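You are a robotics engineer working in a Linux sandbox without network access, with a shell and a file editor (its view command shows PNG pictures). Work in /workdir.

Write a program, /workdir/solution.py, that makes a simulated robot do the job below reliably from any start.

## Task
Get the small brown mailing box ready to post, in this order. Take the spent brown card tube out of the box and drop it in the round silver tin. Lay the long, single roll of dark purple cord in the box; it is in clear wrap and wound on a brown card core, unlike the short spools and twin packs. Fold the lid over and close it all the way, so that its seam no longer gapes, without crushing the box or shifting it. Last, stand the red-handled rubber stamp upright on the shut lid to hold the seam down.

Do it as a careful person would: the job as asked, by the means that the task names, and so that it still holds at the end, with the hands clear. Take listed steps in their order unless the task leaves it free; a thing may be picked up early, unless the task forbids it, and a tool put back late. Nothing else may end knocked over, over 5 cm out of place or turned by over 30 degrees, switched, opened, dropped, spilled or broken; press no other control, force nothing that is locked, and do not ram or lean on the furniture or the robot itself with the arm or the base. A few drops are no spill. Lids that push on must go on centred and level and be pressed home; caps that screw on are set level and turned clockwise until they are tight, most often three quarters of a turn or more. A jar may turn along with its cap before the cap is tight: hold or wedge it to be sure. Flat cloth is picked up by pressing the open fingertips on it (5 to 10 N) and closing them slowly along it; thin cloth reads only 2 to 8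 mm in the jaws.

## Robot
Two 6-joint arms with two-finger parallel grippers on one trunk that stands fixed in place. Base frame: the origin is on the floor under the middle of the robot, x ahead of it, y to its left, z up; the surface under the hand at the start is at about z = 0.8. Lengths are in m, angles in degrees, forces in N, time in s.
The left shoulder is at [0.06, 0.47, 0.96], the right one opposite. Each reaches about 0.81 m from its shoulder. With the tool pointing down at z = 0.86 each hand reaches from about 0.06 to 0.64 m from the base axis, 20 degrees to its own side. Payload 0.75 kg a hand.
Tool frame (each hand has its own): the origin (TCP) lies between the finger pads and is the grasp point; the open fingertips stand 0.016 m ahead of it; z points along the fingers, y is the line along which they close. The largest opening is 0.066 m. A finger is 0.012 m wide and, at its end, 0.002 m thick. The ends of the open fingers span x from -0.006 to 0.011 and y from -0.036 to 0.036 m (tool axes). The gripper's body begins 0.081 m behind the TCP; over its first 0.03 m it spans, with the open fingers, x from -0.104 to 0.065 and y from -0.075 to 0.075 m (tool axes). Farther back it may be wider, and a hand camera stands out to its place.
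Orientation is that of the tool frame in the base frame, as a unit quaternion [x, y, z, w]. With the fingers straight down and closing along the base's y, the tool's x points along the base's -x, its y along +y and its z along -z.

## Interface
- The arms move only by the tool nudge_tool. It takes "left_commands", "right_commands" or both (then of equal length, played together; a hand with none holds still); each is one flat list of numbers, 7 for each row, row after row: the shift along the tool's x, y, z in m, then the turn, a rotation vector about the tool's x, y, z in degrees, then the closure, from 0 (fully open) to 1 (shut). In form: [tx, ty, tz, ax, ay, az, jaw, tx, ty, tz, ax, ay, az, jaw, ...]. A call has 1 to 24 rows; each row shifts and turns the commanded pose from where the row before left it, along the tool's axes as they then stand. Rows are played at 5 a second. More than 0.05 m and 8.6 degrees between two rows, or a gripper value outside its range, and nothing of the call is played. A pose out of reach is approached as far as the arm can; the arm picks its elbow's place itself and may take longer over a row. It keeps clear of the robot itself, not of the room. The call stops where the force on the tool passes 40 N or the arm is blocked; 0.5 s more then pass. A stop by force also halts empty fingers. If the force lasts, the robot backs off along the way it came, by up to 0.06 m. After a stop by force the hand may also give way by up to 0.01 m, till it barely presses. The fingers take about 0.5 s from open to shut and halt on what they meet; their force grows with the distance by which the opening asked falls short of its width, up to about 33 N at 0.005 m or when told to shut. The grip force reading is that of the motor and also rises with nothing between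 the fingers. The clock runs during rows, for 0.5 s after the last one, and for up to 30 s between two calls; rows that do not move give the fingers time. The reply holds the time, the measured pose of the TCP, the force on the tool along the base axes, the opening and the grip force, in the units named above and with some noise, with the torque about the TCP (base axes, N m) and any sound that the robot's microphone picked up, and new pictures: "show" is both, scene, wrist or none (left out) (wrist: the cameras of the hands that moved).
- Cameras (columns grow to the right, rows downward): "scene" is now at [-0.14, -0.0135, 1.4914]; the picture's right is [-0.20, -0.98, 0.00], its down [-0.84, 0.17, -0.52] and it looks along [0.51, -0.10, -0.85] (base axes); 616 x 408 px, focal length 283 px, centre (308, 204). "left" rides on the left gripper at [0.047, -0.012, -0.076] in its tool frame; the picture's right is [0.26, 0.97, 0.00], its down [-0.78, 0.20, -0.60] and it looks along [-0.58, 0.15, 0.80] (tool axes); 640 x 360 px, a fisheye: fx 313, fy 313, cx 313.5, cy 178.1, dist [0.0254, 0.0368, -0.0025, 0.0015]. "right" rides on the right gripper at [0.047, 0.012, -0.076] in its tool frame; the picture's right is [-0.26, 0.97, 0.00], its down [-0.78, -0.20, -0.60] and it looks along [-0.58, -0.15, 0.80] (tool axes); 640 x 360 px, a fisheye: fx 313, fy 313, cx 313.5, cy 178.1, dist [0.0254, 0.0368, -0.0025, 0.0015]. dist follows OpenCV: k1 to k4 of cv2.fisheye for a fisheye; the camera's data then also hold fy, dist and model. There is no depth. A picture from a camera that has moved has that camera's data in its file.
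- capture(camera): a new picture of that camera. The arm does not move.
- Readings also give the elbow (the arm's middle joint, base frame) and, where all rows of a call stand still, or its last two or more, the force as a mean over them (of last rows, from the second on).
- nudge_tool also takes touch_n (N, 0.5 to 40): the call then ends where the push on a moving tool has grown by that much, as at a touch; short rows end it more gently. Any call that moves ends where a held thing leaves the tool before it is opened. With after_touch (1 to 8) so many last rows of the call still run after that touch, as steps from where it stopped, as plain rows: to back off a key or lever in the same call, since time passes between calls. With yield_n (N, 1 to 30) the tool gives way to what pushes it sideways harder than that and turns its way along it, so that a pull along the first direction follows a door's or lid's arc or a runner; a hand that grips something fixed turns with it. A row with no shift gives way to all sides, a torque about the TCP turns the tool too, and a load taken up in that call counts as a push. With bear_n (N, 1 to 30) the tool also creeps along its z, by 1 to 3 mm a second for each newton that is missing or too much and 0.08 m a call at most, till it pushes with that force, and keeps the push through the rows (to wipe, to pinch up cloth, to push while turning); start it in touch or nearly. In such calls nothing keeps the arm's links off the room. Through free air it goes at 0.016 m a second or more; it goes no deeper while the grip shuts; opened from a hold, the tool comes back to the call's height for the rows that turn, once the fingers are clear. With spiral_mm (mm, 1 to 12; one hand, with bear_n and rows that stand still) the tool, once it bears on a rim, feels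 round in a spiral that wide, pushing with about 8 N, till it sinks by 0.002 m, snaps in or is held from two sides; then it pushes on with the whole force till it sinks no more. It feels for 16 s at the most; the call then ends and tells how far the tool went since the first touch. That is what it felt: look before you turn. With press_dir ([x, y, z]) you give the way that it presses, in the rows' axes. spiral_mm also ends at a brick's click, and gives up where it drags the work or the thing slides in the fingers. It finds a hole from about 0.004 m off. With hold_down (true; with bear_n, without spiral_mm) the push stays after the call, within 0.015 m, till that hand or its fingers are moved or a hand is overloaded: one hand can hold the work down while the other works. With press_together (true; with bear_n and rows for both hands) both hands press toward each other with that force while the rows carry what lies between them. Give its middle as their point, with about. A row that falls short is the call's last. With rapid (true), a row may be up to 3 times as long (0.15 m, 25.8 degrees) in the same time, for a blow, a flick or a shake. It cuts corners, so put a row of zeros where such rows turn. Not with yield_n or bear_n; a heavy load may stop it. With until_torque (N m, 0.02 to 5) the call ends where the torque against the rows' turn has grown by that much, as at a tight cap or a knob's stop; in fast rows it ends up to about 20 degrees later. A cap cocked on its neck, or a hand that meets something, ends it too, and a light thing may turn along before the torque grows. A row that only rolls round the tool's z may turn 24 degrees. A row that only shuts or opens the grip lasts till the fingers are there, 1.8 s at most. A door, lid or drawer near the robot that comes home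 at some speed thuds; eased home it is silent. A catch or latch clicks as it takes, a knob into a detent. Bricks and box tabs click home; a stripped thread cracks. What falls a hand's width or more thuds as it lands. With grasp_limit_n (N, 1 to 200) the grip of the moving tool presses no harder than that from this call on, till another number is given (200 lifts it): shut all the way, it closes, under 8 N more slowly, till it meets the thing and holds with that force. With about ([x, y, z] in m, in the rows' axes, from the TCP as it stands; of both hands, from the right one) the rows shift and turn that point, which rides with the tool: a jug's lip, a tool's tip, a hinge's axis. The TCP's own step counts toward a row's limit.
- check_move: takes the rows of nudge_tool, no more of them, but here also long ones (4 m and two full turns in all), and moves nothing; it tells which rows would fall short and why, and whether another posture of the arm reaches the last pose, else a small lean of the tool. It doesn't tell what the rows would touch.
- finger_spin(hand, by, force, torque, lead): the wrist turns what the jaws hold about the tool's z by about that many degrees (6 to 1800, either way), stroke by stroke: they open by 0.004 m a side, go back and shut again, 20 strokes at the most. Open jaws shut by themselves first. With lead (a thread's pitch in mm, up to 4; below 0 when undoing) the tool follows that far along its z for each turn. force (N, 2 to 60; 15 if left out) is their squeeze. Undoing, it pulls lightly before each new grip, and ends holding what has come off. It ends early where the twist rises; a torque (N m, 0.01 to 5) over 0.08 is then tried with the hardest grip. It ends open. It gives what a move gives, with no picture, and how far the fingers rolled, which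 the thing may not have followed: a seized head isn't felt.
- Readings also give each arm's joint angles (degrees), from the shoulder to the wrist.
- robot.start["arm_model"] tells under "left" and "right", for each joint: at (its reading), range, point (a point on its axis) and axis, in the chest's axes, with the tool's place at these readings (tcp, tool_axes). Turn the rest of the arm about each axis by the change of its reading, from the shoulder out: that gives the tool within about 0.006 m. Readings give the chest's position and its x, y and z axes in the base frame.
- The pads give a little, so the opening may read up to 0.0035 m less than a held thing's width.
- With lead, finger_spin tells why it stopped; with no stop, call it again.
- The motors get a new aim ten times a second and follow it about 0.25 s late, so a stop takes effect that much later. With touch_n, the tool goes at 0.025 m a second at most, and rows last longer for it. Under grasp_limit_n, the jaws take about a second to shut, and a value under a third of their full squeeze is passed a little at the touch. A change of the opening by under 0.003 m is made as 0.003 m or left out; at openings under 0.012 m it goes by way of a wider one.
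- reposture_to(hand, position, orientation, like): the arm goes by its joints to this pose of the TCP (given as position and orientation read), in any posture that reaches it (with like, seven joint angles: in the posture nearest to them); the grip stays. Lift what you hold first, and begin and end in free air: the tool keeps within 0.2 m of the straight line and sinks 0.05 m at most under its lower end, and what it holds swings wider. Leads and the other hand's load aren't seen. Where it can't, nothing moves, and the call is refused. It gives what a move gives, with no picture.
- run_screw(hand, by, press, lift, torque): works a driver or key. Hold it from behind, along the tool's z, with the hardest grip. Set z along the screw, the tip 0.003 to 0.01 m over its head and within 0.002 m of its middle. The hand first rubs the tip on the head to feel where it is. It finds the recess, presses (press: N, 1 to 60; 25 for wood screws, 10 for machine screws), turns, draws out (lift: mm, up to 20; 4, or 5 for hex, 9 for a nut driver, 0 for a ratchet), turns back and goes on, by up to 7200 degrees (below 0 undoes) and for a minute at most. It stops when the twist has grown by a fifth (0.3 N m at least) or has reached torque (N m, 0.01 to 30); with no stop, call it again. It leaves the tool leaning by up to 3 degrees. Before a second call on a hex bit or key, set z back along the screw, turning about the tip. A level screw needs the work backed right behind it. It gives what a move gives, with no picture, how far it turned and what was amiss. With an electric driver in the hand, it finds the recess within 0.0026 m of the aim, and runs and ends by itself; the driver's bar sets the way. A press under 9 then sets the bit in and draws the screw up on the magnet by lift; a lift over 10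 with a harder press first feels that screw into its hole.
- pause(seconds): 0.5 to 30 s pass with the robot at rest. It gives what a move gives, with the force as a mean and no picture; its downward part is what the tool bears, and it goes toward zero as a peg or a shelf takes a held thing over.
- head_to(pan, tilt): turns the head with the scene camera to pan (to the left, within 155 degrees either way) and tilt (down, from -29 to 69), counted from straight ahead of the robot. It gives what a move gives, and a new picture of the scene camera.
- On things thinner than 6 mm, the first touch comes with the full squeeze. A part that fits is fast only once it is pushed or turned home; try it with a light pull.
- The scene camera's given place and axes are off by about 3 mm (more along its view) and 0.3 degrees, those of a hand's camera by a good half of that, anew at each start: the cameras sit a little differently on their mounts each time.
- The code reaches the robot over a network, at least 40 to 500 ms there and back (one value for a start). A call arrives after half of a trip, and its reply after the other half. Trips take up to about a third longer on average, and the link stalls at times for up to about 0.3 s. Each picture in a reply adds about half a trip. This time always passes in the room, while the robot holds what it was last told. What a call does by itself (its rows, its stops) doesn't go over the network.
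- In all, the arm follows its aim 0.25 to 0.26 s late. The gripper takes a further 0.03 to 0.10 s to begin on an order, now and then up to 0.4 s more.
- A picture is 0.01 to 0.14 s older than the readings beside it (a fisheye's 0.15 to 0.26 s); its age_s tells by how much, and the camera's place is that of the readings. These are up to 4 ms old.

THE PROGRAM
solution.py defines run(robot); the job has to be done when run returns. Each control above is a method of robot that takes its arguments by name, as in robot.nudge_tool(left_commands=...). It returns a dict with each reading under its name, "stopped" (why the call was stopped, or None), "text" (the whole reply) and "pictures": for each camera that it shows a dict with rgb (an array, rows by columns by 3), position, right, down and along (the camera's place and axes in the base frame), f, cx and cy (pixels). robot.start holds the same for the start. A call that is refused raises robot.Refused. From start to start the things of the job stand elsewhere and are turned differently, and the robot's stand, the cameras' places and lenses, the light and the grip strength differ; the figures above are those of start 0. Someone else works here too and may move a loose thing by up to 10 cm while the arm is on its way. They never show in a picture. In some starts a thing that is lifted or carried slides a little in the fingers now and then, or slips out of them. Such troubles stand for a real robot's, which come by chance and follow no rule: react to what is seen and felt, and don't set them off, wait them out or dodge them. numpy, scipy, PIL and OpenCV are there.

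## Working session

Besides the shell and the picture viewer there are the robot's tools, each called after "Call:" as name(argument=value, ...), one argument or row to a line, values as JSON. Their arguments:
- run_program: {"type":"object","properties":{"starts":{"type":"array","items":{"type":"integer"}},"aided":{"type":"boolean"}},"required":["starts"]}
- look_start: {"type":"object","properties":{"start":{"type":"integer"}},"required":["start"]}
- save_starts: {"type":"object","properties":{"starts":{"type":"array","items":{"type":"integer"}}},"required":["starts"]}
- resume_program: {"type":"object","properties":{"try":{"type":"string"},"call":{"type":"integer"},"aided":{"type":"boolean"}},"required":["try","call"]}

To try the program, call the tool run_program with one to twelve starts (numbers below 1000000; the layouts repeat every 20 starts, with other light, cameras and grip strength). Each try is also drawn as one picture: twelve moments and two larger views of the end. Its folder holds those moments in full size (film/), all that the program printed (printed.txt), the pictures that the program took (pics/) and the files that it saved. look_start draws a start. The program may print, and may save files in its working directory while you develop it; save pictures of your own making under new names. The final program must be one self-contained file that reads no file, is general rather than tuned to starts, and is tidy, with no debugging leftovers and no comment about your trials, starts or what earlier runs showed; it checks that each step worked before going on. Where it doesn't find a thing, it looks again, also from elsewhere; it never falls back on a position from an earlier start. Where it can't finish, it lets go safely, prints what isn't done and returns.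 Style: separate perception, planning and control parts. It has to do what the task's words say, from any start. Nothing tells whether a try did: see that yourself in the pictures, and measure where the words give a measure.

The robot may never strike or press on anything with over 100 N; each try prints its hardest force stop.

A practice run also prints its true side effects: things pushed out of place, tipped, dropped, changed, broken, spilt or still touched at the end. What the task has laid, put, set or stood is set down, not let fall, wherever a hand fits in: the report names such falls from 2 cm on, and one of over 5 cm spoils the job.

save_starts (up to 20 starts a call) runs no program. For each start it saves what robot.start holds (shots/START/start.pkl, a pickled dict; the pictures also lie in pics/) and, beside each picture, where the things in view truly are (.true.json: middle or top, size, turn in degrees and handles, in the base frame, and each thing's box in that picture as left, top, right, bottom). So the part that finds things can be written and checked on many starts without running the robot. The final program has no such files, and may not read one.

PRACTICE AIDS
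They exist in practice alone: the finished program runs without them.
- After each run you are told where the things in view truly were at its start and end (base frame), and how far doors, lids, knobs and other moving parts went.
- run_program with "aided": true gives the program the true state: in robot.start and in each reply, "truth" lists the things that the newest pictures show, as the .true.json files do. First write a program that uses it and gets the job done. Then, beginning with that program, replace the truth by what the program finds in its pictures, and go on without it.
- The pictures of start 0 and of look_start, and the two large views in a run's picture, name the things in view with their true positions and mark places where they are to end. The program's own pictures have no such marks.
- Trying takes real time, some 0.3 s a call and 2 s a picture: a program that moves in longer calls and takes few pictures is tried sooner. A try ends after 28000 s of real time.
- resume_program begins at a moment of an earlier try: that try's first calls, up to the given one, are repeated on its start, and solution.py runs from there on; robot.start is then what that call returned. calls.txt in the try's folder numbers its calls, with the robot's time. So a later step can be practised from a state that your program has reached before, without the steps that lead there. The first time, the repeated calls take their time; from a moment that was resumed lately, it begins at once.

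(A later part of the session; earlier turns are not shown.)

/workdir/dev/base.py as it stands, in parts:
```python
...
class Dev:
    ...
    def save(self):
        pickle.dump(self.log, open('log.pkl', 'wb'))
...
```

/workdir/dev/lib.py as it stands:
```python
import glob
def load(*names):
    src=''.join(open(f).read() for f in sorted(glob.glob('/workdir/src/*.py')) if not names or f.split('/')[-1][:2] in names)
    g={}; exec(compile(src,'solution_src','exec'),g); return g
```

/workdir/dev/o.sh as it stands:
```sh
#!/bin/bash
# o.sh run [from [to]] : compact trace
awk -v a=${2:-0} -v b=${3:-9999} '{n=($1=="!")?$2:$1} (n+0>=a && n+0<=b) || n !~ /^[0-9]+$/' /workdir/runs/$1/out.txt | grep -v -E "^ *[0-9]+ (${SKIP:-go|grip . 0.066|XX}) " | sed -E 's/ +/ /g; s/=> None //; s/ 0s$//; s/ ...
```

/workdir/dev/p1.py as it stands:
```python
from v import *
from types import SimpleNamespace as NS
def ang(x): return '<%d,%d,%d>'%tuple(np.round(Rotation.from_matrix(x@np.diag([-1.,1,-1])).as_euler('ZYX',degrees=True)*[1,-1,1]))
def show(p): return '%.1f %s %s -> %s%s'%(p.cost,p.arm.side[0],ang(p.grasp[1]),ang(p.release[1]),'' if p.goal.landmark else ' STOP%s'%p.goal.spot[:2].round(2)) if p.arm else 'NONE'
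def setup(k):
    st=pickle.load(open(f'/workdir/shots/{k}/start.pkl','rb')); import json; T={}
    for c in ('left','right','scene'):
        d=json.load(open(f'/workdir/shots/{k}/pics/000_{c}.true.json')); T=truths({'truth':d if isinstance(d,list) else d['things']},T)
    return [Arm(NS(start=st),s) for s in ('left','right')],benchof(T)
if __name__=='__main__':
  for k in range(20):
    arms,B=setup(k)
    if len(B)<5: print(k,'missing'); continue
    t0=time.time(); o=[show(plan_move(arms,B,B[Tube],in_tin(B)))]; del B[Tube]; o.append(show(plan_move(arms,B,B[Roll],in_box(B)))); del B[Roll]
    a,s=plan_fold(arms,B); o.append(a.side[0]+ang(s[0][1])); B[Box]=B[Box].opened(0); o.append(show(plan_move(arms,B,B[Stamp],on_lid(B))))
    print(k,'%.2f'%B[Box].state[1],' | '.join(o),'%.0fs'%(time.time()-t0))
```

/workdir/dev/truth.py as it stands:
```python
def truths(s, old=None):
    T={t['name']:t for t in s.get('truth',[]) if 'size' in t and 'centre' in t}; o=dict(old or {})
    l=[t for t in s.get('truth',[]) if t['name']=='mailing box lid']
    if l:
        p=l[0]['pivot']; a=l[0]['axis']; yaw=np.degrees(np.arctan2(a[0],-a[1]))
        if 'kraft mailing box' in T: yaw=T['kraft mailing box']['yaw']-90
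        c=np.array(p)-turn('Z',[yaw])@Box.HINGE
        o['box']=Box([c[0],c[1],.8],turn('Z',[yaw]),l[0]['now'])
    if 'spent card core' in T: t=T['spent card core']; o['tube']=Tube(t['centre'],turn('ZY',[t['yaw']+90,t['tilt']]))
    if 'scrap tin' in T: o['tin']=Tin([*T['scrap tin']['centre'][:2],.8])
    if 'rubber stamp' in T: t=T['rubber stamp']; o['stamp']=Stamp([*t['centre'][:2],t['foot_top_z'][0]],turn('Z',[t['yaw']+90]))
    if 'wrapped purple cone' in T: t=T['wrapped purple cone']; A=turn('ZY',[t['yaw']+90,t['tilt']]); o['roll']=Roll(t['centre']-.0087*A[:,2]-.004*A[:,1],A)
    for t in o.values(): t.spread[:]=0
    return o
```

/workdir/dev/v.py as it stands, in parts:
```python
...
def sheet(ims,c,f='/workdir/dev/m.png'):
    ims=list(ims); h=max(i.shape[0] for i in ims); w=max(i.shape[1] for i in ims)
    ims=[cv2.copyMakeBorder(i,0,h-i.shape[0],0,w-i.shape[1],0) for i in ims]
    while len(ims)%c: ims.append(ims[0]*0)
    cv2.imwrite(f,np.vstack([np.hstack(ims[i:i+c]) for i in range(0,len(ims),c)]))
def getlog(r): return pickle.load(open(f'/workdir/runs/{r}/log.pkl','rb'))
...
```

```bash
cd /workdir; export SKIP='go|grip|travel|settle|rise|bear_down|feel_floor|lower|find_in_hand|has_moved'; bash dev/o.sh 020_start41 | head -70; cd dev; python3 hist.py all 020_start41
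```

```text
 3 find => S(.86 Box[.3882 .0033] yaw .6 lid 111.0) 1s
 3 find => S(.89 Tin[.3257 -.1493 .8] z[0 0 1])
 3 find => S(.90 Stamp[.2681 -.2943 .8] z[-0 0 1]) 7s
 3 find => S(.83 Roll[.4293 .1722 .8151] z[1 -.01 -0]) 3s
 6 find => S(.93 Box[.3881 .0035] yaw 1.0 lid 110.7) 1s
 6 align => S(.95 Box[.3881 .0032] yaw .5 lid 110.2) d[-1 1 1] e[.2 .1 -.4 -0 .5 .3] 1s
 8 align => S(.85 Box[.3883 .0031] yaw .7 lid 110.7) d[-0 2 0] e[.4 .1 -.4 -.3 .3 .3]
 8 find => S(.80 Tube[.3883 .0036 .8251] z[-0 0 1]) d[-0 -0 -0] e[.4 .1 -.4 -.3 .3 .3] 4s
 8 plan_move => T(7.2 R ([.39 .001 .842] <120,26,0>) -> ([.327 -.148 .862] <45,10,0>) Tin) 11s
 11 align => S(.90 Tube[.3882 .0032 .8251] z[-0 0 1]) d[-1 1 -2] e[.5 .2 -.4 -.5 .2 .7]
 15 pick R Tube ([.39 .001 .842] <120,26,0>) 0 => True
 16 DROP card tube row 8 at [.353 -.091 .927]
 18 find => S(.86 Box[.3879 .003] yaw .5 lid 111.9) 1s
 19 find => S(.95 Tin[.3258 -.1495 .8] z[0 0 1])
 19 note_slip R 1s
 22 align => S(1.00 Box[.3888 .0041] yaw .4 lid 111.1) d[-1 1 -1] e[.2 -.1 .2 .3 -.5 -.2]
 22 find => S(.62 Tube[.4232 -.0182 .8155] z[.05 1 -0]) d[-0 0 -0] e[.2 -.1 .2 .3 -.5 -.2] 4s
 22 plan_move => T(inf None None -> None Tin) 2s
 22 plan_nudge => (R ([.435 -.021 .838] <0,10,8>) [-.028 0 0])
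 25 align => S(.88 Tube[.4232 -.0183 .8155] z[.04 1 -0]) d[-1 3 -2] e[.2 .3 -.4 .6 -.2 1]
 29 nudge Tube => True 1s
 32 align => S(.96 Box[.3873 .003] yaw -.1 lid 113.4) d[12 -1 -2] e[-.6 .6 -.6 -.9 -1.4 1]
 33 find => S(.83 Box[.3691 .0033] yaw .3 lid 111.4) 1s
 33 find => S(.75 Tube[.4056 -.0189 .8157] z[.01 1 -.01]) d[-0 -0 -0] e[.2 .1 -.4 -0 .5 .3] 4s
 33 plan_move => T(inf None None -> None Tin) 2s
 33 plan_nudge => (L ([.407 -.019 .836] <-180,-22,0>) [-.026 0 0])
 39 find => S(.86 Box[.3694 .0047] yaw .6 lid 111.3) 1s
 39 align => S(.88 Box[.3692 .0031] yaw .0 lid 110.3) d[-1 5 2] e[.8 -.9 1 -1.1 -.1 .9] 1s
 42 align => S(.96 Tube[.4058 -.0187 .8157] z[.02 1 -.01]) d[-4 -6 0] e[.5 -.9 .9 -1.9 -.8 .4]
 48 nudge Tube => True 3s
 52 align => S(.71 Box[.3698 .0056] yaw 3.0 lid 102.8) d[-4 -16 4] e[-1.2 -1.2 .3 .8 4.3 2.8]
 53 find => S(.89 Box[.3724 .0264] yaw 7.8 lid 115.2) 1s
 53 find => S(.74 Tube[.3649 .004 .8157] z[-.13 .99 -.01]) d[-0 -0 -0] e[.2 .1 -.4 -0 .5 .3] 5s
 53 plan_move => T(inf None None -> None Tin) 2s
 53 plan_nudge => (L ([.379 -.021 .836] <15,-14,-16>) [-.008 .031 0])
 59 align => S(.98 Tube[.365 .0041 .8157] z[-.13 .99 -.01]) d[-3 -1 -3] e[.6 -.6 1.1 -1.3 -0 1.1]
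 63 nudge Tube => True
 66 align => S(.71 Box[.3725 .0283] yaw 8.6 lid 109.2) d[10 -16 4] e[-1.4 -.5 -.1 -.8 2.4 .8]
 67 find => S(.96 Box[.3615 .0493] yaw 10.8 lid 114.9)
 67 find => S(.93 Tube[.3554 .0271 .8156] z[-.22 .97 -.01]) d[0 0 -0] e[.2 .1 -.4 -0 .5 .3] 4s
 67 plan_move => T(28.7 R ([.357 .019 .823] <-77,-46,0>) -> ([.326 -.15 .849] <75,2,0>) Tin) 2s
 72 align => S(.85 Tube[.3553 .0271 .8156] z[-.22 .98 -.01]) d[-1 -0 -2] e[.1 .3 -.3 .5 .7 .1]
 79 pick R Tube ([.357 .019 .823] <-77,-46,0>) 0 => False 1s
 83 align => S(.69 Box[.3611 .0483] yaw 9.7 lid 108.1) d[1 7 -1] e[.7 .4 -.7 -.3 -.9 .9]
 83 find => S(.74 Tube[.3556 .0274 .8156] z[-.18 .98 -0]) d[0 -0 -0] e[.7 .4 -.7 -.3 -.9 .9] 5s
 83 plan_move => T(inf None None -> None Tin) 2s
 83 plan_nudge => (L ([.355 -.001 .836] <-15,-14,-16>) [.008 .031 0])
 88 align => S(.96 Tube[.3556 .0271 .8156] z[-.18 .98 -0]) d[0 6 -4] e[1 -.6 1.3 -.4 .8 .4]
 94 nudge Tube => True
 97 align => S(.86 Box[.362 .0504] yaw 11.5 lid 113.3) d[-1 -5 0] e[-.1 -.2 -.1 -0 1.6 -.8]
 97 find => S(.70 Tube[.3734 .0376 .8158] z[-.28 .96 -0]) d[0 -0 -0] e[-.1 -.1 -.1 -.1 1.6 -.8] 5s
 97 plan_move => T(18.8 R ([.374 .035 .821] <-74,-30,0>) -> ([.325 -.15 .849] <75,10,0>) Tin) 3s
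 102 align => S(.99 Tube[.3735 .0379 .8158] z[-.27 .96 -0]) d[-3 -4 -1] e[.1 -0 -.2 -.6 1.7 -.2]
 110 pick R Tube ([.374 .035 .821] <-74,-30,0>) 0 => True
 113 align => S(.54 Tin[.3257 -.1493 .8] z[0 0 1]) d[-2 -0 1] e[.2 -.1 -.5 .3 1.1 .5]
 120 put R <75,10,0> => True 2s
 123 align => S(.73 Tin[.3257 -.1492 .8] z[0 0 1]) d[-0 2 1] e[.1 -.1 -.5 .4 .4 .2]
 123 find => S(.90 Tube[.3294 -.1402 .8156] z[.23 .97 -0]) d[-0 -0 -0] e[.1 -0 -.5 .4 .3 .2] 4s
 127 find => S(.82 Roll[.4329 .1717 .8165] z[-.98 -.02 .17]) d[0 -0 0] e[.8 -.9 1 -1.1 -.1 .9] 4s
 127 plan_move => T(9.0 L ([.433 .172 .822] <1,2,0>) -> ([.355 .049 .83] <-76,12,-16>) Box) 1s
 131 align => S(.84 Roll[.4331 .1718 .8165] z[-.98 -.01 .17]) d[-3 -3 2] e[.5 -1.1 1 -1.7 .1 .8]
 137 pick L Roll ([.433 .172 .822] <1,2,0>) 0 => True
 138 DROP roll of cord row 4 at [.433 .176 .845]
 140 find => S(.94 Box[.3653 .0587] yaw 11.8 lid 115.6)
 141 find => S(.81 Tin[.3256 -.1497 .8] z[0 0 1])
 141 note_slip L 1s
 144 find => S(.80 Roll[.4303 .1609 .8186] z[-.96 .28 .08]) d[0 0 -0] e[.8 -.9 1 -1.1 -.1 .9] 5s
 144 plan_move => T(13.4 L ([.447 .156 .822] <-16,2,0>) -> ([.362 .04 .83] <-76,6,-16>) Box) 1s
 148 align => S(.86 Roll[.4304 .1609 .8186] z[-.97 .24 .08]) d[-3 1 1] e[.5 -1 1.1 -.7 .7 2.9]
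 155 pick L Roll ([.447 .156 .822] <-16,2,0>) 0 => True
020_start41 14-15 tube [392 1 851 -90 0] | 15-16 tube [387 -22 815 -1 90] | 16-17 tube [424 -23 815 179 90] | 26-27 tube [428 -19 816 179 90] | 26-27 box [393 4 823 90 2] | 27-28 tube [411 -19 815 179 90] | 27-28 box [376 3 821 90 0] | 28-29 tube [406 -21 815 179 90] | 28-29 box [372 1 821 90 0] | 40-41 tube [408 -20 815 179 90] | 42-43 tube [ 364 -14 817 -176 90] | 42-43 lid [115] | 42-43 box [399 10 826 94 6] | 43-44 tube [ 367 -14 817 -176 90] | 43-44 box [402 10 826 94 6] | 45-46 tube [ 365 -9 817 -174 90] | 45-46 box [400 16 825 96 6] | 46-47 tube [ 347 -3 816 -172 90] | 46-47 box [380 24 825 98 5] | 47-48 tube [354 -1 815 8 90] | 47-48 box [375 24 821 98 0] | 48-49 tube [366 1 815 8 90] | 61-62 tube [358 19 815 10 90] | 61-62 box [366 42 821 100 0] | 62-63 tube [357 25 815 12 90] | 62-63 box [364 47 821 101 0] | 74-75 tube [356 23 815 12 90] | 74-75 box [362 45 821 101 0] | 76-77 tube [357 25 815 11 90] | 77-78 box [363 47 821 100 0] | 78-79 tube [354 17 815 10 90] | 78-79 box [361 38 821 99 0] | 92-93 tube [359 31 815 11 90] | 92-93 box [366 49 821 99 0] | 93-94 tube [379 42 815 14 90] | 93-94 box [368 55 821 100 0] | 108-109 tube [ 376 42 816 -165 90] | 109-110 tube [ 375 40 843 -164 90] | 110-111 tube [ 334 -135 901 60 131] | 111-112 tube [ 328 -151 903 68 131] | 113-114 tube [ 328 -152 900 68 131] | 114-115 tube [ 327 -149 889 68 131] | 115-116 tube [ 327 -149 887 68 131] | 116-117 tube [ 328 -151 886 68 131] | 117-118 tube [ 327 -151 838 68 131] | 118-119 tube [ 330 -145 815 166 90] | 135-136 roll [444 168 816 -90 91] | 136-137 roll [446 167 839 -90 91] | 137-138 roll [ 446 156 820 -102 91] | 153-154 roll [ 445 151 822 -104 91] | 154-155 roll [ 446 151 848 -104 91] | 155-156 roll [ 453 155 845 -164 89] |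 156-157 roll [ 379 44 884 -163 89] | 159-160 roll [ 373 46 869 -164 89] | 161-162 roll [ 373 43 873 -163 89] | 162-163 roll [ 361 43 830 -163 89] | 163-164 roll [ 366 44 824 -167 91] | 163-164 box [371 55 821 101 0] | 164-165 roll [ 386 48 818 -166 91] | 170-171 lid [13] | 171-172 roll [ 388 47 818 -166 91] | 171-172 lid [0] | 171-172 box [372 53 821 100 0] | 197-198 stamp [ 269 -298 868 113 1] | 198-199 stamp [391 -87 815 140 91] | 212-213 stamp [390 -87 839 140 92] | 213-214 stamp [ 343 -264 839 140 91] | 215-216 stamp [ 345 -265 829 140 90] | 216-217 stamp [ 349 -262 816 140 90] | 229-230 stamp [ 351 -264 837 138 92] | 230-231 stamp [426 -23 912 89 23] | 231-232 stamp [402 61 900 91 1] | 234-235 stamp [409 62 908 90 9] | 236-237 stamp [410 63 910 90 9] | 237-238 stamp [389 60 908 91 1] | 240-241 stamp [418 70 909 91 0] | 243-244 stamp [441 74 909 91 1] | 246-247 stamp [419 -64 860 91 1] | 248-249 stamp [420 -65 852 91 0] | 249-250 stamp [421 -64 850 90 0] | 250-251 stamp [421 -64 839 90 0] | 263-264 stamp [421 -64 863 90 0] | 264-265 stamp [465 69 907 104 0] | 267-268 stamp [ 360 347 1014 130 20] | 268-269 stamp [ 212 448 1029 145 33] | 270-271 stamp [394 234 978 121 13] | 271-272 stamp [390 57 910 104 3] | 274-275 stamp [384 54 909 104 2] | 275-276 stamp [385 53 896 104 3] | 276-277 stamp [384 53 884 104 3] | 277-278 stamp [386 52 883 104 0]
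```

```bash
cd /workdir; export SKIP='go|grip|travel|settle|rise|bear_down|feel_floor|lower|find_in_hand|has_moved'; bash dev/o.sh 020_start40 | tail -62; cd dev; python3 hist.py all 020_start40
```

```text
 3 find => S(.83 Box[.3891 .0046] yaw .8 lid 110.7) 1s
 3 find => S(.84 Tin[.4513 -.2698 .7999] z[0 0 1])
 3 find => S(.93 Stamp[.278 -.1979 .8] z[-0 -0 1]) 7s
 3 find => S(.84 Roll[.4333 .1742 .8152] z[1 -.01 -0]) 3s
 6 find => S(.76 Box[.3895 .0036] yaw .5 lid 111.2) 1s
 6 align => S(.97 Box[.3892 .0046] yaw 1.9 lid 110.6) d[3 5 1] e[.2 -.2 .4 .3 -2.3 3.4] 1s
 8 align => S(.80 Box[.3887 .0041] yaw .9 lid 106.7) d[1 0 1] e[.2 -.2 .3 .3 -2.3 4.5]
 8 find => S(.83 Tube[.3911 .0046 .8251] z[.01 -0 1]) d[0 -0 -0] e[.2 -.2 .3 .3 -2.3 4.5] 4s
 8 plan_move => T(6.8 R ([.392 .003 .843] <120,18,0>) -> ([.454 -.27 .85] <0,2,0>) Tin) 7s
 11 align => S(.99 Tube[.391 .004 .8251] z[.01 -0 1]) d[-1 1 -1] e[.6 -.1 .3 -.2 -2.3 3.8]
 16 pick R Tube ([.392 .003 .843] <120,18,0>) 0 => True
 17 DROP card tube row 20 at [.455 -.223 .917]
 19 find => S(.77 Box[.3888 .0045] yaw .7 lid 110.8) 1s
 20 find => S(1.00 Tin[.451 -.2699 .7999] z[0 0 1])
 20 note_slip R 1s
 23 align => S(.78 Tin[.4517 -.2698 .7999] z[0 0 1]) d[-2 -0 2] e[.5 -.5 .5 -0 -1.9 3.6]
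 23 find => S(.94 Tube[.4099 -.199 .812] z[.93 .36 -0]) d[-0 -0 -0] e[.5 -.4 .5 -.1 -1.9 3.6] 4s
 23 plan_move => T(8.9 R ([.407 -.2 .822] <21,18,0>) -> ([.452 -.269 .845] <30,-6,0>) Tin) 3s
 27 align => S(.88 Tube[.4111 -.1986 .812] z[.93 .36 -0]) d[-4 1 2] e[.7 -.8 .9 .3 -2 3.4]
 32 pick R Tube ([.407 -.2 .822] <21,18,0>) 0 => True
 34 align => S(.69 Tin[.4509 -.27 .7999] z[0 0 1]) d[-2 0 4] e[.1 -.4 .2 .9 -1.3 3.5]
 39 put R <30,-6,0> => True 2s
 42 align => S(.71 Tin[.4515 -.2697 .7999] z[0 0 1]) d[-1 -2 5] e[.1 -.7 .3 0 -1.4 3.5]
 42 find => S(.98 Tube[.4431 -.2666 .8158] z[.85 .52 -0]) d[-0 -0 -0] e[.1 -.7 .3 0 -1.5 3.5] 4s
 46 find => S(.85 Box[.3891 .0043] yaw .7 lid 110.7) 1s
 46 align => S(.96 Box[.3891 .0045] yaw .3 lid 110.4) d[-1 8 -1] e[.6 -.5 .6 .5 .9 -2.7] 1s
 48 find => S(.73 Roll[.4323 .1733 .8149] z[1 .02 -0]) d[0 -0 0] e[.6 -.5 .6 .5 .9 -2.7] 4s
 48 plan_move => T(11.7 L ([.431 .173 .82] <1,18,0>) -> ([.38 .006 .83] <-84,17,-16>) Box) 1s
 50 align => S(.91 Roll[.4325 .1734 .8149] z[1 .01 -0]) d[-1 -3 2] e[.5 -.7 .5 -.1 .9 -3.3]
 55 pick L Roll ([.431 .173 .82] <1,18,0>) 0 => True
 57 DROP roll of cord row 8 at [.432 .08 .898]
 59 find => S(.86 Box[.3894 -.0002] yaw -1.2 lid 112.1) 1s
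 60 find => S(.72 Tin[.4516 -.2663 .7999] z[0 0 1])
 60 note_slip L 1s
 63 align => S(.95 Box[.3896 -.0006] yaw -2.0 lid 111.2) d[1 -0 -0] e[.7 -.5 .7 .3 .5 -3.1]
 63 find => S(.69 Roll[.4217 .1176 .815] z[-.57 .82 -0]) d[0 -0 0] e[.7 -.5 .7 .4 .5 -3.1] 5s
 63 plan_move => T(9.3 L ([.421 .119 .82] <-55,18,0>) -> ([.388 .001 .828] <-89,18,-8>) Box) 1s
 66 align => S(.88 Roll[.4219 .1175 .815] z[-.58 .82 -0]) d[-1 -1 1] e[.4 -.6 .6 .6 1 -2]
 71 pick L Roll ([.421 .119 .82] <-55,18,0>) 0 => True
 73 align => S(.00 Box[.3894 -.0002] yaw -1.2 lid 110.4) d[-0 0 -0] e[.6 -.4 .6 .5 1 -2.7]
 74 find => S(.79 Box[.3896 -.0022] yaw -1.7 lid 113.1) 1s
 78 put L <-89,18,-8> => True 1s
 81 align => S(.91 Box[.3895 -.0005] yaw -1.6 lid 111.6) d[1 1 1] e[.7 -.6 .6 .5 .9 -3.1]
 81 find => S(.79 Roll[.3873 -.0095 .8191] z[-.03 1 0]) d[-0 -0 0] e[.7 -.6 .6 .5 .9 -3.1] 6s
 91 find => S(.70 Box[.3939 .0053] yaw -1.5 lid 9.6) 1s
 94 find => S(.70 Box[.3939 .0053] yaw -1.5 lid 9.7)
 94 align => S(.98 Box[.3938 .0052] yaw -1.4 lid 10.1) d[1 6 -0] e[1.2 -.7 .7 1.1 1.6 -2.7] 1s
 95 find => S(.70 Box[.3939 .0053] yaw -1.5 lid 9.9)
 104 find => S(.71 Box[.3967 .0051] yaw -1.4 lid 10.2)
 104 align => S(.98 Box[.3939 .0052] yaw -1.6 lid 9.7) d[-2 2 0] e[1.3 -.9 1 1 2 -2.3] 1s
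 105 find => S(.69 Box[.3968 .0052] yaw -1.4 lid 10.7)
 114 find => S(.66 Box[.3987 .0063] yaw -.9 lid 10.0) 1s
 117 find => S(.66 Box[.3987 .0064] yaw -.8 lid 9.9) 1s
 117 align => S(.97 Box[.3987 .0063] yaw -.9 lid 9.3) d[2 2 -0] e[1.6 -1 1.1 1 1.9 -2.6] 1s
 118 find => S(.63 Box[.3987 .0063] yaw -.9 lid 10.0)
Stopped: the lid would not shut
Stopped: the lid would not shut.
Not done: close the lid; stand the stamp on the lid.
020_start40 15-16 tube [391 0 849 -90 0] | 16-17 tube [ 410 -201 811 109 90] | 30-31 tube [ 411 -203 812 108 90] | 31-32 tube [ 411 -202 838 109 90] | 32-33 tube [ 447 -269 897 168 66] | 34-35 tube [ 449 -273 895 170 65] | 35-36 tube [ 448 -272 881 170 66] | 36-37 tube [ 448 -272 838 170 65] | 37-38 tube [ 441 -269 816 -68 89] | 37-38 tin [ 450 -271 826 -103 2] | 53-54 roll [445 164 817 -89 91] | 54-55 roll [447 162 843 -89 91] | 55-56 roll [ 438 157 842 -178 93] | 56-57 roll [426 102 820 38 91] | 56-57 box [389 -4 821 88 0] | 69-70 roll [425 100 820 41 91] | 69-70 box [388 -6 821 88 0] | 70-71 roll [427 99 846 41 91] | 71-72 roll [402 -17 890 5 92] | 74-75 roll [396 -17 876 5 92] | 75-76 roll [382 -16 828 5 92] | 76-77 roll [384 -16 825 4 91] | 83-84 lid [14] | 84-85 roll [388 -19 824 4 91] | 84-85 lid [9] | 84-85 box [392 -9 821 88 0] | 97-98 roll [392 -22 824 4 91] | 97-98 box [395 -12 821 88 0] | 107-108 roll [396 -24 824 4 91] | 107-108 box [397 -14 821 88 0] | 109-110 roll [396 -22 825 4 91] | 109-110 box [396 -12 821 88 0]
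```

```bash
cd /workdir/dev; cat > t4.py <<'E'
from v import *
log=getlog('020_start40')
for t in log[81].get('truth',[]):
    if 'purple' in t['name'] and 'wrapped' in t['name']: print(t)
ims=[]
for i in (48,63,66,73,81):
    s=log[i]; h=[c for c in s['pictures']][0]; ims.append(s['pictures'][h]['rgb'][...,::-1])
s=log[94]; h=[c for c in s['pictures']][0]; ims.append(cv2.resize(s['pictures'][h]['rgb'][...,::-1],(640,360)))
sheet(ims,2)
E
python3 t4.py
```

```text
{'name': 'wrapped purple cone', 'centre': [0.384, -0.016, 0.825], 'size': [0.046, 0.033, 0.108], 'yaw': 4.0, 'tilt': 91, 'foot_top_z': [0.796, 0.854]}
```

View /workdir/dev/m.png

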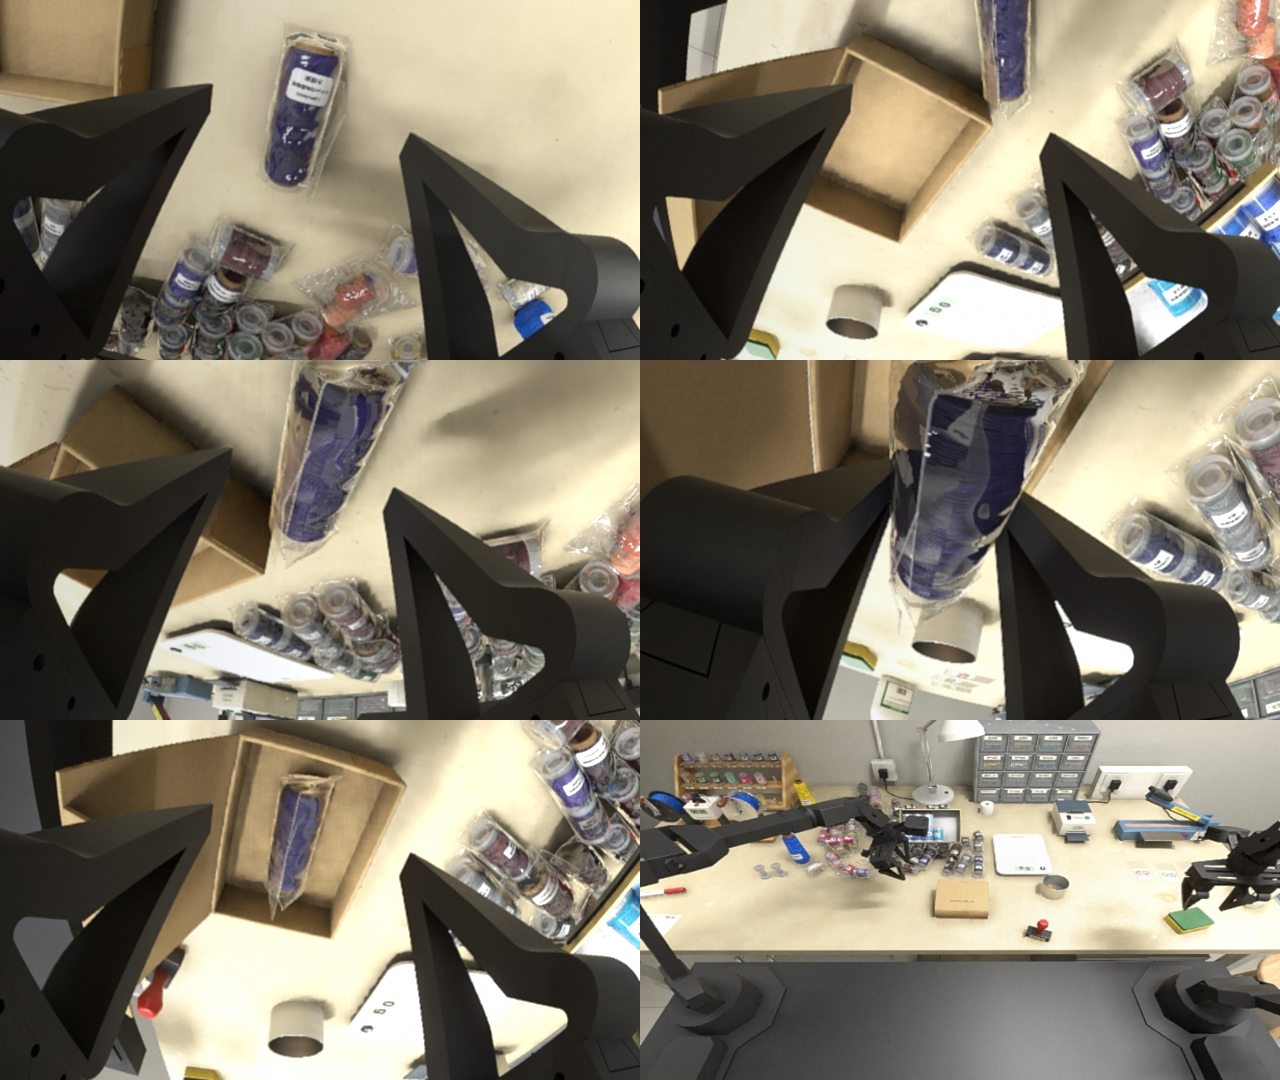

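```bash
cd /workdir; cat > solution.py <<'E'
def run(robot):
    from PIL import Image
    s=robot.start
    print(s['left_position'],s['left_orientation'],s['left_force'],s['left_elbow'])
    r=robot.head_to(pan=0,tilt=52)
    Image.fromarray(r['pictures']['scene']['rgb']).save('sc.png')
    import pickle; pickle.dump(r,open('r.pkl','wb'))
E
sed -n 40,48p runs/020_start41/calls.txt | cut -c1-200; SKIP=XXX bash dev/o.sh 020_start41 39 48
```

```text
40 151.6 s nudge_tool
41 152.6 s nudge_tool
42 153.7 s nudge_tool
43 155.8 s nudge_tool
44 157.2 s nudge_tool
45 158.8 s nudge_tool
46 160.8 s nudge_tool
47 163.6 s nudge_tool
48 165.6 s nudge_tool
 39 find => S(.86 Box[.3694 .0047] yaw .6 lid 111.3) 1s
 39 has_moved Box => False 1s
 39 align => S(.88 Box[.3692 .0031] yaw .0 lid 110.3) d[-1 5 2] e[.8 -.9 1 -1.1 -.1 .9] 1s
 40 travel L ([.392 -.019 .873] <-180,-22,0>)
 41 go L ([.392 -.019 .873] <-180,-22,0>) .006 => True at [.3908 -.0201 .8714] w.066 F[12 -25 -2]
 41 settle L ([.392 -.019 .873] <-180,-22,0>) .004 => True at [.3908 -.0201 .8714] w.066 F[12 -25 -2]
 42 align => S(.96 Tube[.4058 -.0187 .8157] z[.02 1 -.01]) d[-4 -6 0] e[.5 -.9 .9 -1.9 -.8 .4]
 43 go L ([.4 -.019 .853] <-180,-22,0>) .006 => True at [.3972 -.0232 .864] w.066 F[-13 16 9]
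 44 go L ([.4 -.019 .853] <-180,-22,0>) .006 => True at [.3992 -.0237 .8637] w.066 F[-3 -3 17]
 45 go L ([.4 -.019 .853] <-180,-22,0>) .006 => True at [.3997 -.0232 .8634] w.066 F[-2 -8 22]
 45 settle L ([.4 -.019 .853] <-180,-22,0>) => True at [.3997 -.0232 .8634] w.066 F[-2 -8 22]
 46 bear_down L .007 2 [.375 0 -.927] at [.3985 -.0166 .8635] w.066 F[4 -10 8]
 48 rise L .040 [-.375 -0 .927] => True at [.356 -.0122 .8997] w.066 F[3 -2 -7]
 48 nudge Tube => True 3s
The box is ready to post.
```

Call:
resume_program(
  try="020_start41",
  call=44,
  aided=true,
)

```text
start 41: the program ran to its end; ended at 159 s after 1 calls; force stops 0; side effects: mailer is still touched; mailer lid is still touched; picture: runs/021_start41/film.png
truly, at the start (base frame, m): spent card core middle [0.39, 0.0, 0.825], turned -90.0 degrees; scrap tin top [0.327, -0.153, 0.804], turned 58.0 degrees; wrapped purple cone middle [0.444, 0.176, 0.815], turned -90.0 degrees; mailing box top [0.39, 0.0, 0.804], turned 90.0 degrees; mailing box lid middle [0.318, 0.0, 0.901], turned to 110.0 degrees (shut 0.0, open 115.0); rubber stamp middle [0.267, -0.297, 0.839], turned 113.0 degrees; mailing box top top [0.314, 0.0, 0.905], turned 90.0 degrees; scrap tin middle [0.327, -0.153, 0.825], turned 58.0 degrees; kraft mailing box middle [0.39, 0.0, 0.821], turned 90.0 degrees; whale-fall blue cord spool middle [0.603, 0.089, 0.922], turned -90.0 degrees; jade blue cord spool middle [0.603, 0.059, 0.922], turned -90.0 degrees; prussian blue cord spool middle [0.603, 0.118, 0.922], turned -90.0 degrees; iceland blue cord spool middle [0.603, 0.148, 0.922], turned -90.0 degrees; kraft sample tray middle [0.62, 0.08, 0.944], turned -90.0 degrees; moonlight blue cord spool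 middle [0.632, 0.088, 0.956], turned -90.0 degrees; wave blue cord spool middle [0.632, 0.118, 0.956], turned -90.0 degrees
truly, at the end (base frame, m): spent card core middle [0.368, -0.014, 0.817], turned -176.0 degrees; scrap tin top [0.327, -0.153, 0.804], turned 58.0 degrees; wrapped purple cone middle [0.444, 0.176, 0.815], turned -90.0 degrees; mailing box top [0.405, 0.01, 0.809], turned 94.0 degrees; mailing box lid middle [0.318, 0.003, 0.895], turned to 115.0 degrees (shut 0.0, open 115.0); rubber stamp middle [0.267, -0.297, 0.839], turned 113.0 degrees; mailing box top top [0.313, 0.003, 0.899], turned 94.0 degrees; kraft mailing box middle [0.403, 0.01, 0.826], turned 94.0 degrees; scrap tin middle [0.327, -0.153, 0.825], turned 58.0 degrees; navy twin pack middle [0.562, -0.06, 0.814], turned -93.0 degrees; wrapped striped spool middle [0.557, 0.032, 0.813], turned -106.0 degrees; slate twin pack middle [0.57, -0.013, 0.814], turned -110.0 degrees; jade blue cord spool middle [0.603, 0.059, 0.922], turned -90.0 degrees; wrapped red and teal spool middle [0.621, 0.024, 0.818], turned -103.0 degrees; wrapped dusky rose spool middle [0.549, 0.158, 0.815], turned -17.0 degrees; whale-fall blue cord spool middle [0.603, 0.089, 0.922], turned -90.0 degrees
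truly, parts that move: mailing box lid turns from 0 (shut) to 115 (open) degrees: 110 at the start, 110 to 115 on the way, 115 at the end; bench scale tare button slides from 0 (shut) to 2 (open) mm: -0 at the start, -0 to -0 on the way, -0 at the end; spray bottle trigger turns from 0 (shut) to 20 (open) degrees: -0 at the start, -0 to -0 on the way, -0 at the end
[0.4005, -0.0239, 0.8617] [0.978, -0.004, 0.209, 0.0] [-2.4, -2.4, 17.2] [0.1831, 0.2348, 1.1119]
```

```bash
cd /workdir; export SKIP='go|grip|travel|settle|rise|feel_floor|lower|find_in_hand|has_moved|align'; bash dev/o.sh 019_start106 30 140 | head -50; cd dev; cat s4.py s5.py
```

```text
 31 find => S(.77 Box[.3879 .0027] yaw .3 lid 111.5)
 33 find => S(.87 Roll[.4326 .1715 .8149] z[1 .01 -0]) d[0 -0 0] e[.5 -1.3 1.8 -1.5 -.7 4.3] 4s
 33 plan_move => T(10.3 L ([.431 .171 .821] <1,18,0>) -> ([.387 .005 .828] <-87,18,-8>) Box) 1s
 38 bear_down L .023 3 at [.4357 .168 .8204] w.066 F[-5 4 7]
 41 pick L Roll ([.431 .171 .821] <1,18,0>) 0 => True
! 42 stopped in row 7 (L hand): the held thing L the tool; the commanded pose is now the measured one []
 45 find => S(.82 Box[.3878 .003] yaw .5 lid 111.8) 1s
 46 find => S(.84 Tin[.4374 -.1344 .8] z[0 0 1])
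 46 note_slip L 1s
 49 find => S(.94 Roll[.4234 .0872 .8181] z[-.97 .21 .07]) d[0 -0 0] e[.5 -1.3 1.8 -1.5 -.7 4.3] 5s
 49 plan_move => T(inf None None -> None Box) 1s
 49 plan_nudge => (L ([.423 .083 .839] <-90,34,0>) [0 .028 0])
 54 bear_down L .007 2 [0 -.559 -.829] at [.4236 .0878 .8517] w.000 F[-13 12 6]
 56 nudge Roll => True
 59 find => S(.83 Roll[.4238 .0926 .8163] z[-.98 .18 .01]) d[0 -0 0] e[.5 -1.3 2 -1.2 -.1 3.8] 5s
 59 plan_move => T(inf None None -> None Box) 1s
 59 plan_nudge => (L ([.429 .083 .837] <-90,34,0>) [-.008 .031 0])
 65 bear_down L .007 2 [0 -.559 -.829] at [.4276 .0912 .8504] w.000 F[-5 5 4]
 67 nudge Roll => True
 70 find => S(.89 Roll[.4279 .0912 .8149] z[-.98 .18 -.02]) d[0 -0 0] e[.4 -1.2 2 -.8 -.7 3.5] 5s
 70 plan_move => T(inf None None -> None Box) 1s
 70 plan_nudge => (L ([.435 .084 .835] <-105,42,0>) [-.008 .031 0])
 78 bear_down L .007 2 [-.173 -.646 -.743] at [.4385 .095 .8488] w.000 F[8 -3 5]
 80 nudge Roll => True
 83 find => S(.57 Roll[.426 .1004 .8152] z[-.99 .15 0]) d[-0 0 -0] e[.6 -1.3 2 -.8 -.3 3.5] 5s
 83 plan_move => T(inf None None -> None Box) 1s
 83 plan_nudge => (L ([.443 .085 .835] <-105,42,0>) [-.016 .028 0])
 91 bear_down L .007 2 [-.173 -.646 -.743] at [.4477 .0978 .8499] w.000 F[13 -7 9]
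 93 nudge Roll => True
 96 find => S(.43 Roll[.4209 .1054 .8151] z[-.97 .23 -0]) d[-0 0 -0] e[.5 -1.3 1.8 -1.5 -.7 4.3] 5s
 98 find => S(.84 Roll[.4091 .0954 .8207] z[.97 -.24 -.06]) 3s
 100 find => S(.88 Roll[.414 .099 .815] z[-.97 .23 0]) d[0 -0 0] e[.7 -1.4 2 -1.4 -.6 3.5] 5s
 100 plan_move => T(inf None None -> None Box) 1s
 100 plan_nudge => (L ([.431 .084 .835] <-105,42,0>) [-.016 .028 0])
 106 bear_down L .007 2 [-.173 -.646 -.743] at [.4331 .0894 .8475] w.000 F[-15 11 7]
 108 nudge Roll => True
 111 find => S(.54 Roll[.4022 .0965 .8319] z[.88 -.35 .31]) d[0 0 -0] e[.5 -1.3 1.8 -1.5 -.7 4.3] 5s
 111 plan_move => T(inf None None -> None Box) 1s
 111 plan_nudge => (L ([.41 .076 .859] <15,2,0>) [-.008 .031 0])
 116 bear_down L .007 2 [.034 .009 -.999] at [.4084 .0769 .8707] w.000 F[4 -3 6]
 118 nudge Roll => True
 121 find => S(.66 Roll[.4147 .0937 .8152] z[-.94 .33 0]) d[-0 0 -0] e[.5 -1.3 1.8 -1.5 -.7 4.3] 4s
 121 plan_move => T(inf None None -> None Box) 1s
 121 plan_nudge => (L ([.42 .083 .836] <-90,34,0>) [-.008 .031 0])
 126 bear_down L .007 2 [0 -.559 -.829] at [.4201 .0871 .8493] w.000 F[-12 11 6]
 128 nudge Roll => True
 131 find => S(.73 Roll[.4142 .0917 .8506] z[-.76 .23 .61]) d[-0 0 -0] e[.7 -1.1 2 -1 -.2 2.9] 4s
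 131 plan_move => T(12.3 L ([.415 .093 .856] <178,10,16>) -> ([.323 .252 .82] <0,-31,0>) None) 2s
 134 pick L Roll ([.415 .093 .856] <178,10,16>) 0 => False
 136 find => S(.70 Roll[.4171 .0863 .8411] z[-.67 -.01 .74]) d[0 -0 0] e[1 -1.3 2 -1.2 .4 3.4] 5s
from p1 import *
def lie(K,x,y,z,yaw,dip=0): return K(np.array([x,y,z]),turn('ZY',[yaw,90+dip]))
arms,B0=setup(0)
cases=[('tube far wall',lie(Tube,.39+.049-.0115,-.01,.8155,90)),('tube 46',lie(Tube,.419,-.037,.8155,95)),('tube hinge',lie(Tube,.39-.049+.0115,.01,.8155,90)),('tube left',lie(Tube,.39,.067-.0115,.8155,0)),
('tube corner',lie(Tube,.39-.049+.021,-.067+.0115,.8155,0)),('tube tin',lie(Tube,.417,-.224,.8115,35)),('tube lean',lie(Tube,.364,-.018,.825,0,33)),('tube under lid',lie(Tube,.338-.0115,0,.8115,90)),
('roll left',lie(Roll,.42,.07+.015,.8152,0)),('roll right',lie(Roll,.40,-.07-.015,.8152,0)),('roll in far',lie(Roll,.39+.049-.016,0,.8192,90)),('roll in hinge',lie(Roll,.39-.049+.016,0,.8192,90)),('roll out far',lie(Roll,.442+.016,0,.8152,90)),
('roll 106',lie(Roll,.432,.090,.8152,-12)),('roll in 20',lie(Roll,.41,0,.8192,90)),('roll in 26',lie(Roll,.416,0.01,.8192,90)),('roll in -20',lie(Roll,.37,0,.8192,90)),('roll in -26',lie(Roll,.364,0,.8192,90)),('roll in diag',lie(Roll,.39,0.01,.8192,50)),('roll lean',lie(Roll,.39,0.05,.84,90,-30)),('roll lean out',lie(Roll,.39,0.09,.84,90,30)),
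('stamp 44',lie(Stamp,.508+.033,-.101+.02,.8145,-147)),('stamp 44b',lie(Stamp,.508-.033,-.101-.02,.8145,33))]
for n,t in cases:
    B=copy.deepcopy(B0); K=type(t); B[K]=t
    if K is not Tube: del B[Tube]
    if K is Stamp: B[Box]=B[Box].opened(0); del B[Roll]
    t0=time.time(); p=plan_move(arms,B,t,{Tube:in_tin,Roll:in_box,Stamp:on_lid}[K](B)); t1=time.time(); a,q,sh=plan_nudge(arms,B,t)
    print(n,B.admits(t),show(p),'%.0fs'%(t1-t0),'| nudge',a and (a.side[0],ang(q[1]),((placed(q,TIP)-t.balls().mean(0))*1e3).round().tolist()),(sh*1e3).round(),'%.0fs'%(time.time()-t1))
from p1 import *
def lie(K,x,y,z,yaw,dip=0): return K(np.array([x,y,z]),turn('ZY',[yaw,90+dip]))
for k in (0,5):
  arms,B0=setup(k); yb=B0[Box].state[1]
  for yaw in (90,75):
    for dx in (-.028,-.02,-.01,0,.01,.02,.028):
        B=copy.deepcopy(B0); del B[Tube]; t=B[Roll]=lie(Roll,.39+dx,yb,.8192,yaw)
        if not B.admits(t): continue
        room=Room(B.blocks(Roll)); h=plan_holds(arms,B,room,t); p=plan_transfer(h,room,t,in_box(B))
        print(k,yaw,dx,len(h),h and ('%.1f'%h[0][0],h[0][1].side,ang(h[0][2][1]),((h[0][2][0]-t.middle())*1e3).round().tolist()),show(p))
```

```bash
cd /workdir/dev; cat > w1.py <<'E'
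from v import *
import glob,os
for r in sorted(glob.glob('/workdir/runs/01[4678]*')+glob.glob('/workdir/runs/02[0-9]*')):
    r=os.path.basename(r)
    if len(sys.argv)>1 and not r.startswith(sys.argv[1]): continue
    try: log=getlog(r)
    except Exception: continue
    out=[]; lastz=None; held=False
    for i,s in enumerate(log):
        c=s['call'][1]
        for t in s.get('truth',[]):
            if t['name']=='wrapped purple cone' and 'centre' in t and not held: lastz=t['centre'][2]
        for h in ('left','right'):
            if h+'_commands' in c:
                if c.get('grasp_limit_n')==12 and c[h+'_commands'][-1]==1: out.append('%d: z%.3f w%.3f'%(i,z0 or 0,s[h+'_width'])); held=h
                elif held==h and c[h+'_commands'][-1]<1: out[-1]+='>%.3f'%log[i-1][h+'_width']; held=False; 
        z0=lastz
    print(r,' | '.join(out),'end z',lastz)
E
python3 w1.py; python3 s4.py
```

```text
014_start0 49: z0.815 w0.044>0.044 end z 0.818
014_start22 42: z0.815 w0.043>0.043 end z 0.814
014_start23 43: z0.815 w0.043>0.043 end z 0.815
014_start25 38: z0.815 w0.044>0.034 end z 0.826
014_start30 36: z0.815 w0.044>0.024 end z 0.826
014_start35 43: z0.812 w0.044>0.044 end z 0.814
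016_start25  end z 0.814
017_start22 45: z0.815 w0.046>0.045 end z 0.818
017_start23 40: z0.815 w0.043>0.043 end z 0.818
017_start25 73: z0.815 w0.044>0.000 end z 0.818
017_start30 38: z0.815 w0.044>0.001 | 51: z0.814 w0.038>0.035 end z 0.818
017_start35 47: z0.815 w0.045>0.045 end z 0.818
017_start37 38: z0.815 w0.044>0.044 end z 0.818
018_start40 39: z0.815 w0.043>0.043 | 54: z0.814 w0.037>0.034 end z 0.818
018_start41  end z 0.815
018_start43 56: z0.815 w0.044>0.044 | 71: z0.856 w0.040>0.033 end z 0.821
018_start44 45: z0.812 w0.046>0.046 | 58: z0.856 w0.043>0.043 end z 0.819
018_start46 43: z0.815 w0.037>0.033 | 67: z0.822 w0.033>0.034 | 87: z0.821 w0.035>0.034 | 119: z0.814 w0.037>0.032 | 150: z0.817 w0.045>0.045 end z 0.814
018_start48 52: z0.815 w0.044>0.044 | 68: z0.814 w0.027>0.027 end z 0.818
018_start49 70: z0.815 w0.037>0.033 | 83: z0.819 w0.034>0.034 end z 0.822
018_start57 105: z0.815 w0.045>0.045 | 120: z0.814 w0.040>0.030 end z 0.818
020_start40 54: z0.815 w0.044>0.044 | 70: z0.820 w0.030>0.030 end z 0.825
020_start41 136: z0.814 w0.044>0.044 | 154: z0.820 w0.029>0.028 end z 0.818
020_start44 114: z0.815 w0.044>0.044 | 143: z0.815 w0.030>0.029 | 164: z0.811 w0.044>0.044 end z 0.817
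020_start46 90: z0.815 w0.043>0.043 | 105: z0.814 w0.041>0.041 end z 0.818
020_start49 73: z0.815 w0.044>0.044 | 93: z0.814 w0.044>0.043 end z 0.818
020_start57 55: z0.815 w0.044>0.044 | 74: z0.819 w0.029>0.029 end z 0.82
tube far wall True NONE 2s | nudge ('l', '<-180,-22,0>', [10.0, -0.0, 5.0]) [-24.   0.   0.] 0s
tube 46 True NONE 2s | nudge ('r', '<-180,-22,0>', [18.0, -11.0, 5.0]) [-28.  16.   0.] 0s
tube hinge True NONE 1s | nudge ('l', '<-105,26,-24>', [-10.0, 0.0, 5.0]) [24.  0.  0.] 0s
tube left True NONE 1s | nudge ('r', '<105,34,0>', [0.0, 9.0, 5.0]) [ -0. -22.   0.] 0s
tube corner True NONE 1s | nudge ('l', '<15,-30,-24>', [-6.0, -10.0, 5.0]) [13. 23.  0.] 0s
tube tin True NONE 1s | nudge ('r', '<-75,42,0>', [22.0, -13.0, 5.0]) [-28.  16.   0.] 0s
tube lean True 19.9 r <0,-22,16> -> <30,-22,0> 7s | nudge ('r', '<135,34,8>', [-21.0, 0.0, 10.0]) [32.  0.  0.] 0s
tube under lid True NONE 1s | nudge ('l', '<-15,58,16>', [9.0, -0.0, 5.0]) [-22.   0.   0.] 0s
roll left True 27.3 l <-180,2,0> -> <-110,2,0> STOP[0.42 0.15] 2s | nudge ('l', '<-105,42,0>', [3.0, -13.0, 5.0]) [-8. 29.  0.] 0s
roll right True NONE 1s | nudge ('r', '<105,42,0>', [3.0, 13.0, 5.0]) [ -8. -29.   0.] 0s
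roll in far True NONE 1s | nudge ('r', '<30,10,8>', [14.0, -0.0, 5.0]) [-32.   0.   0.] 0s
roll in hinge True NONE 1s | nudge ('r', '<120,34,16>', [-14.0, -0.0, 5.0]) [32.  0.  0.] 0s
roll out far True NONE 1s | nudge ('r', '<105,58,8>', [-14.0, 0.0, 5.0]) [32.  0.  0.] 0s
roll 106 True 23.0 l <168,2,0> -> <-122,2,0> STOP[0.42 0.15] 2s | nudge ('l', '<-90,34,0>', [5.0, -18.0, 5.0]) [-8. 31.  0.] 0s
roll in 20 True 24.9 r <90,10,0> -> <0,10,0> STOP[ 0.4  -0.14] 2s | nudge ('l', '<-105,18,16>', [24.0, -0.0, 5.0]) [-32.   0.   0.] 0s
roll in 26 True NONE 1s | nudge ('l', '<-45,10,0>', [21.0, 6.0, 5.0]) [-31.  -8.   0.] 0s
roll in -20 True NONE 1s | nudge ('r', '<120,34,16>', [-24.0, -0.0, 5.0]) [32.  0.  0.] 0s
roll in -26 True NONE 1s | nudge ('r', '<120,34,16>', [-21.0, -0.0, 5.0]) [32.  0.  0.] 0s
roll in diag True 17.4 l <50,-22,0> -> <96,-21,16> 1s | nudge ('r', '<105,34,0>', [13.0, 50.0, 5.0]) [ -8. -31.   0.] 0s
roll lean False 10.7 r <90,26,8> -> <0,-4,0> STOP[ 0.38 -0.15] 4s | nudge ('l', '<-15,-6,0>', [14.0, 52.0, 24.0]) [ -8. -31.   0.] 0s
roll lean out False 12.1 l <-90,10,0> -> <93,-20,8> 1s | nudge ('l', '<15,2,-8>', [14.0, -52.0, 24.0]) [-8. 31.  0.] 0s
stamp 44 True 10.7 r <33,26,0> -> <165,-64,0> 0s | nudge ('r', '<45,26,0>', [51.0, 0.0, 5.0]) [-32.   0.   0.] 0s
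stamp 44b True 6.7 r <33,26,0> -> <103,26,0> STOP[ 0.34 -0.25] 2s | nudge ('r', '<45,34,0>', [49.0, 28.0, 5.0]) [-28. -16.   0.] 0s
```

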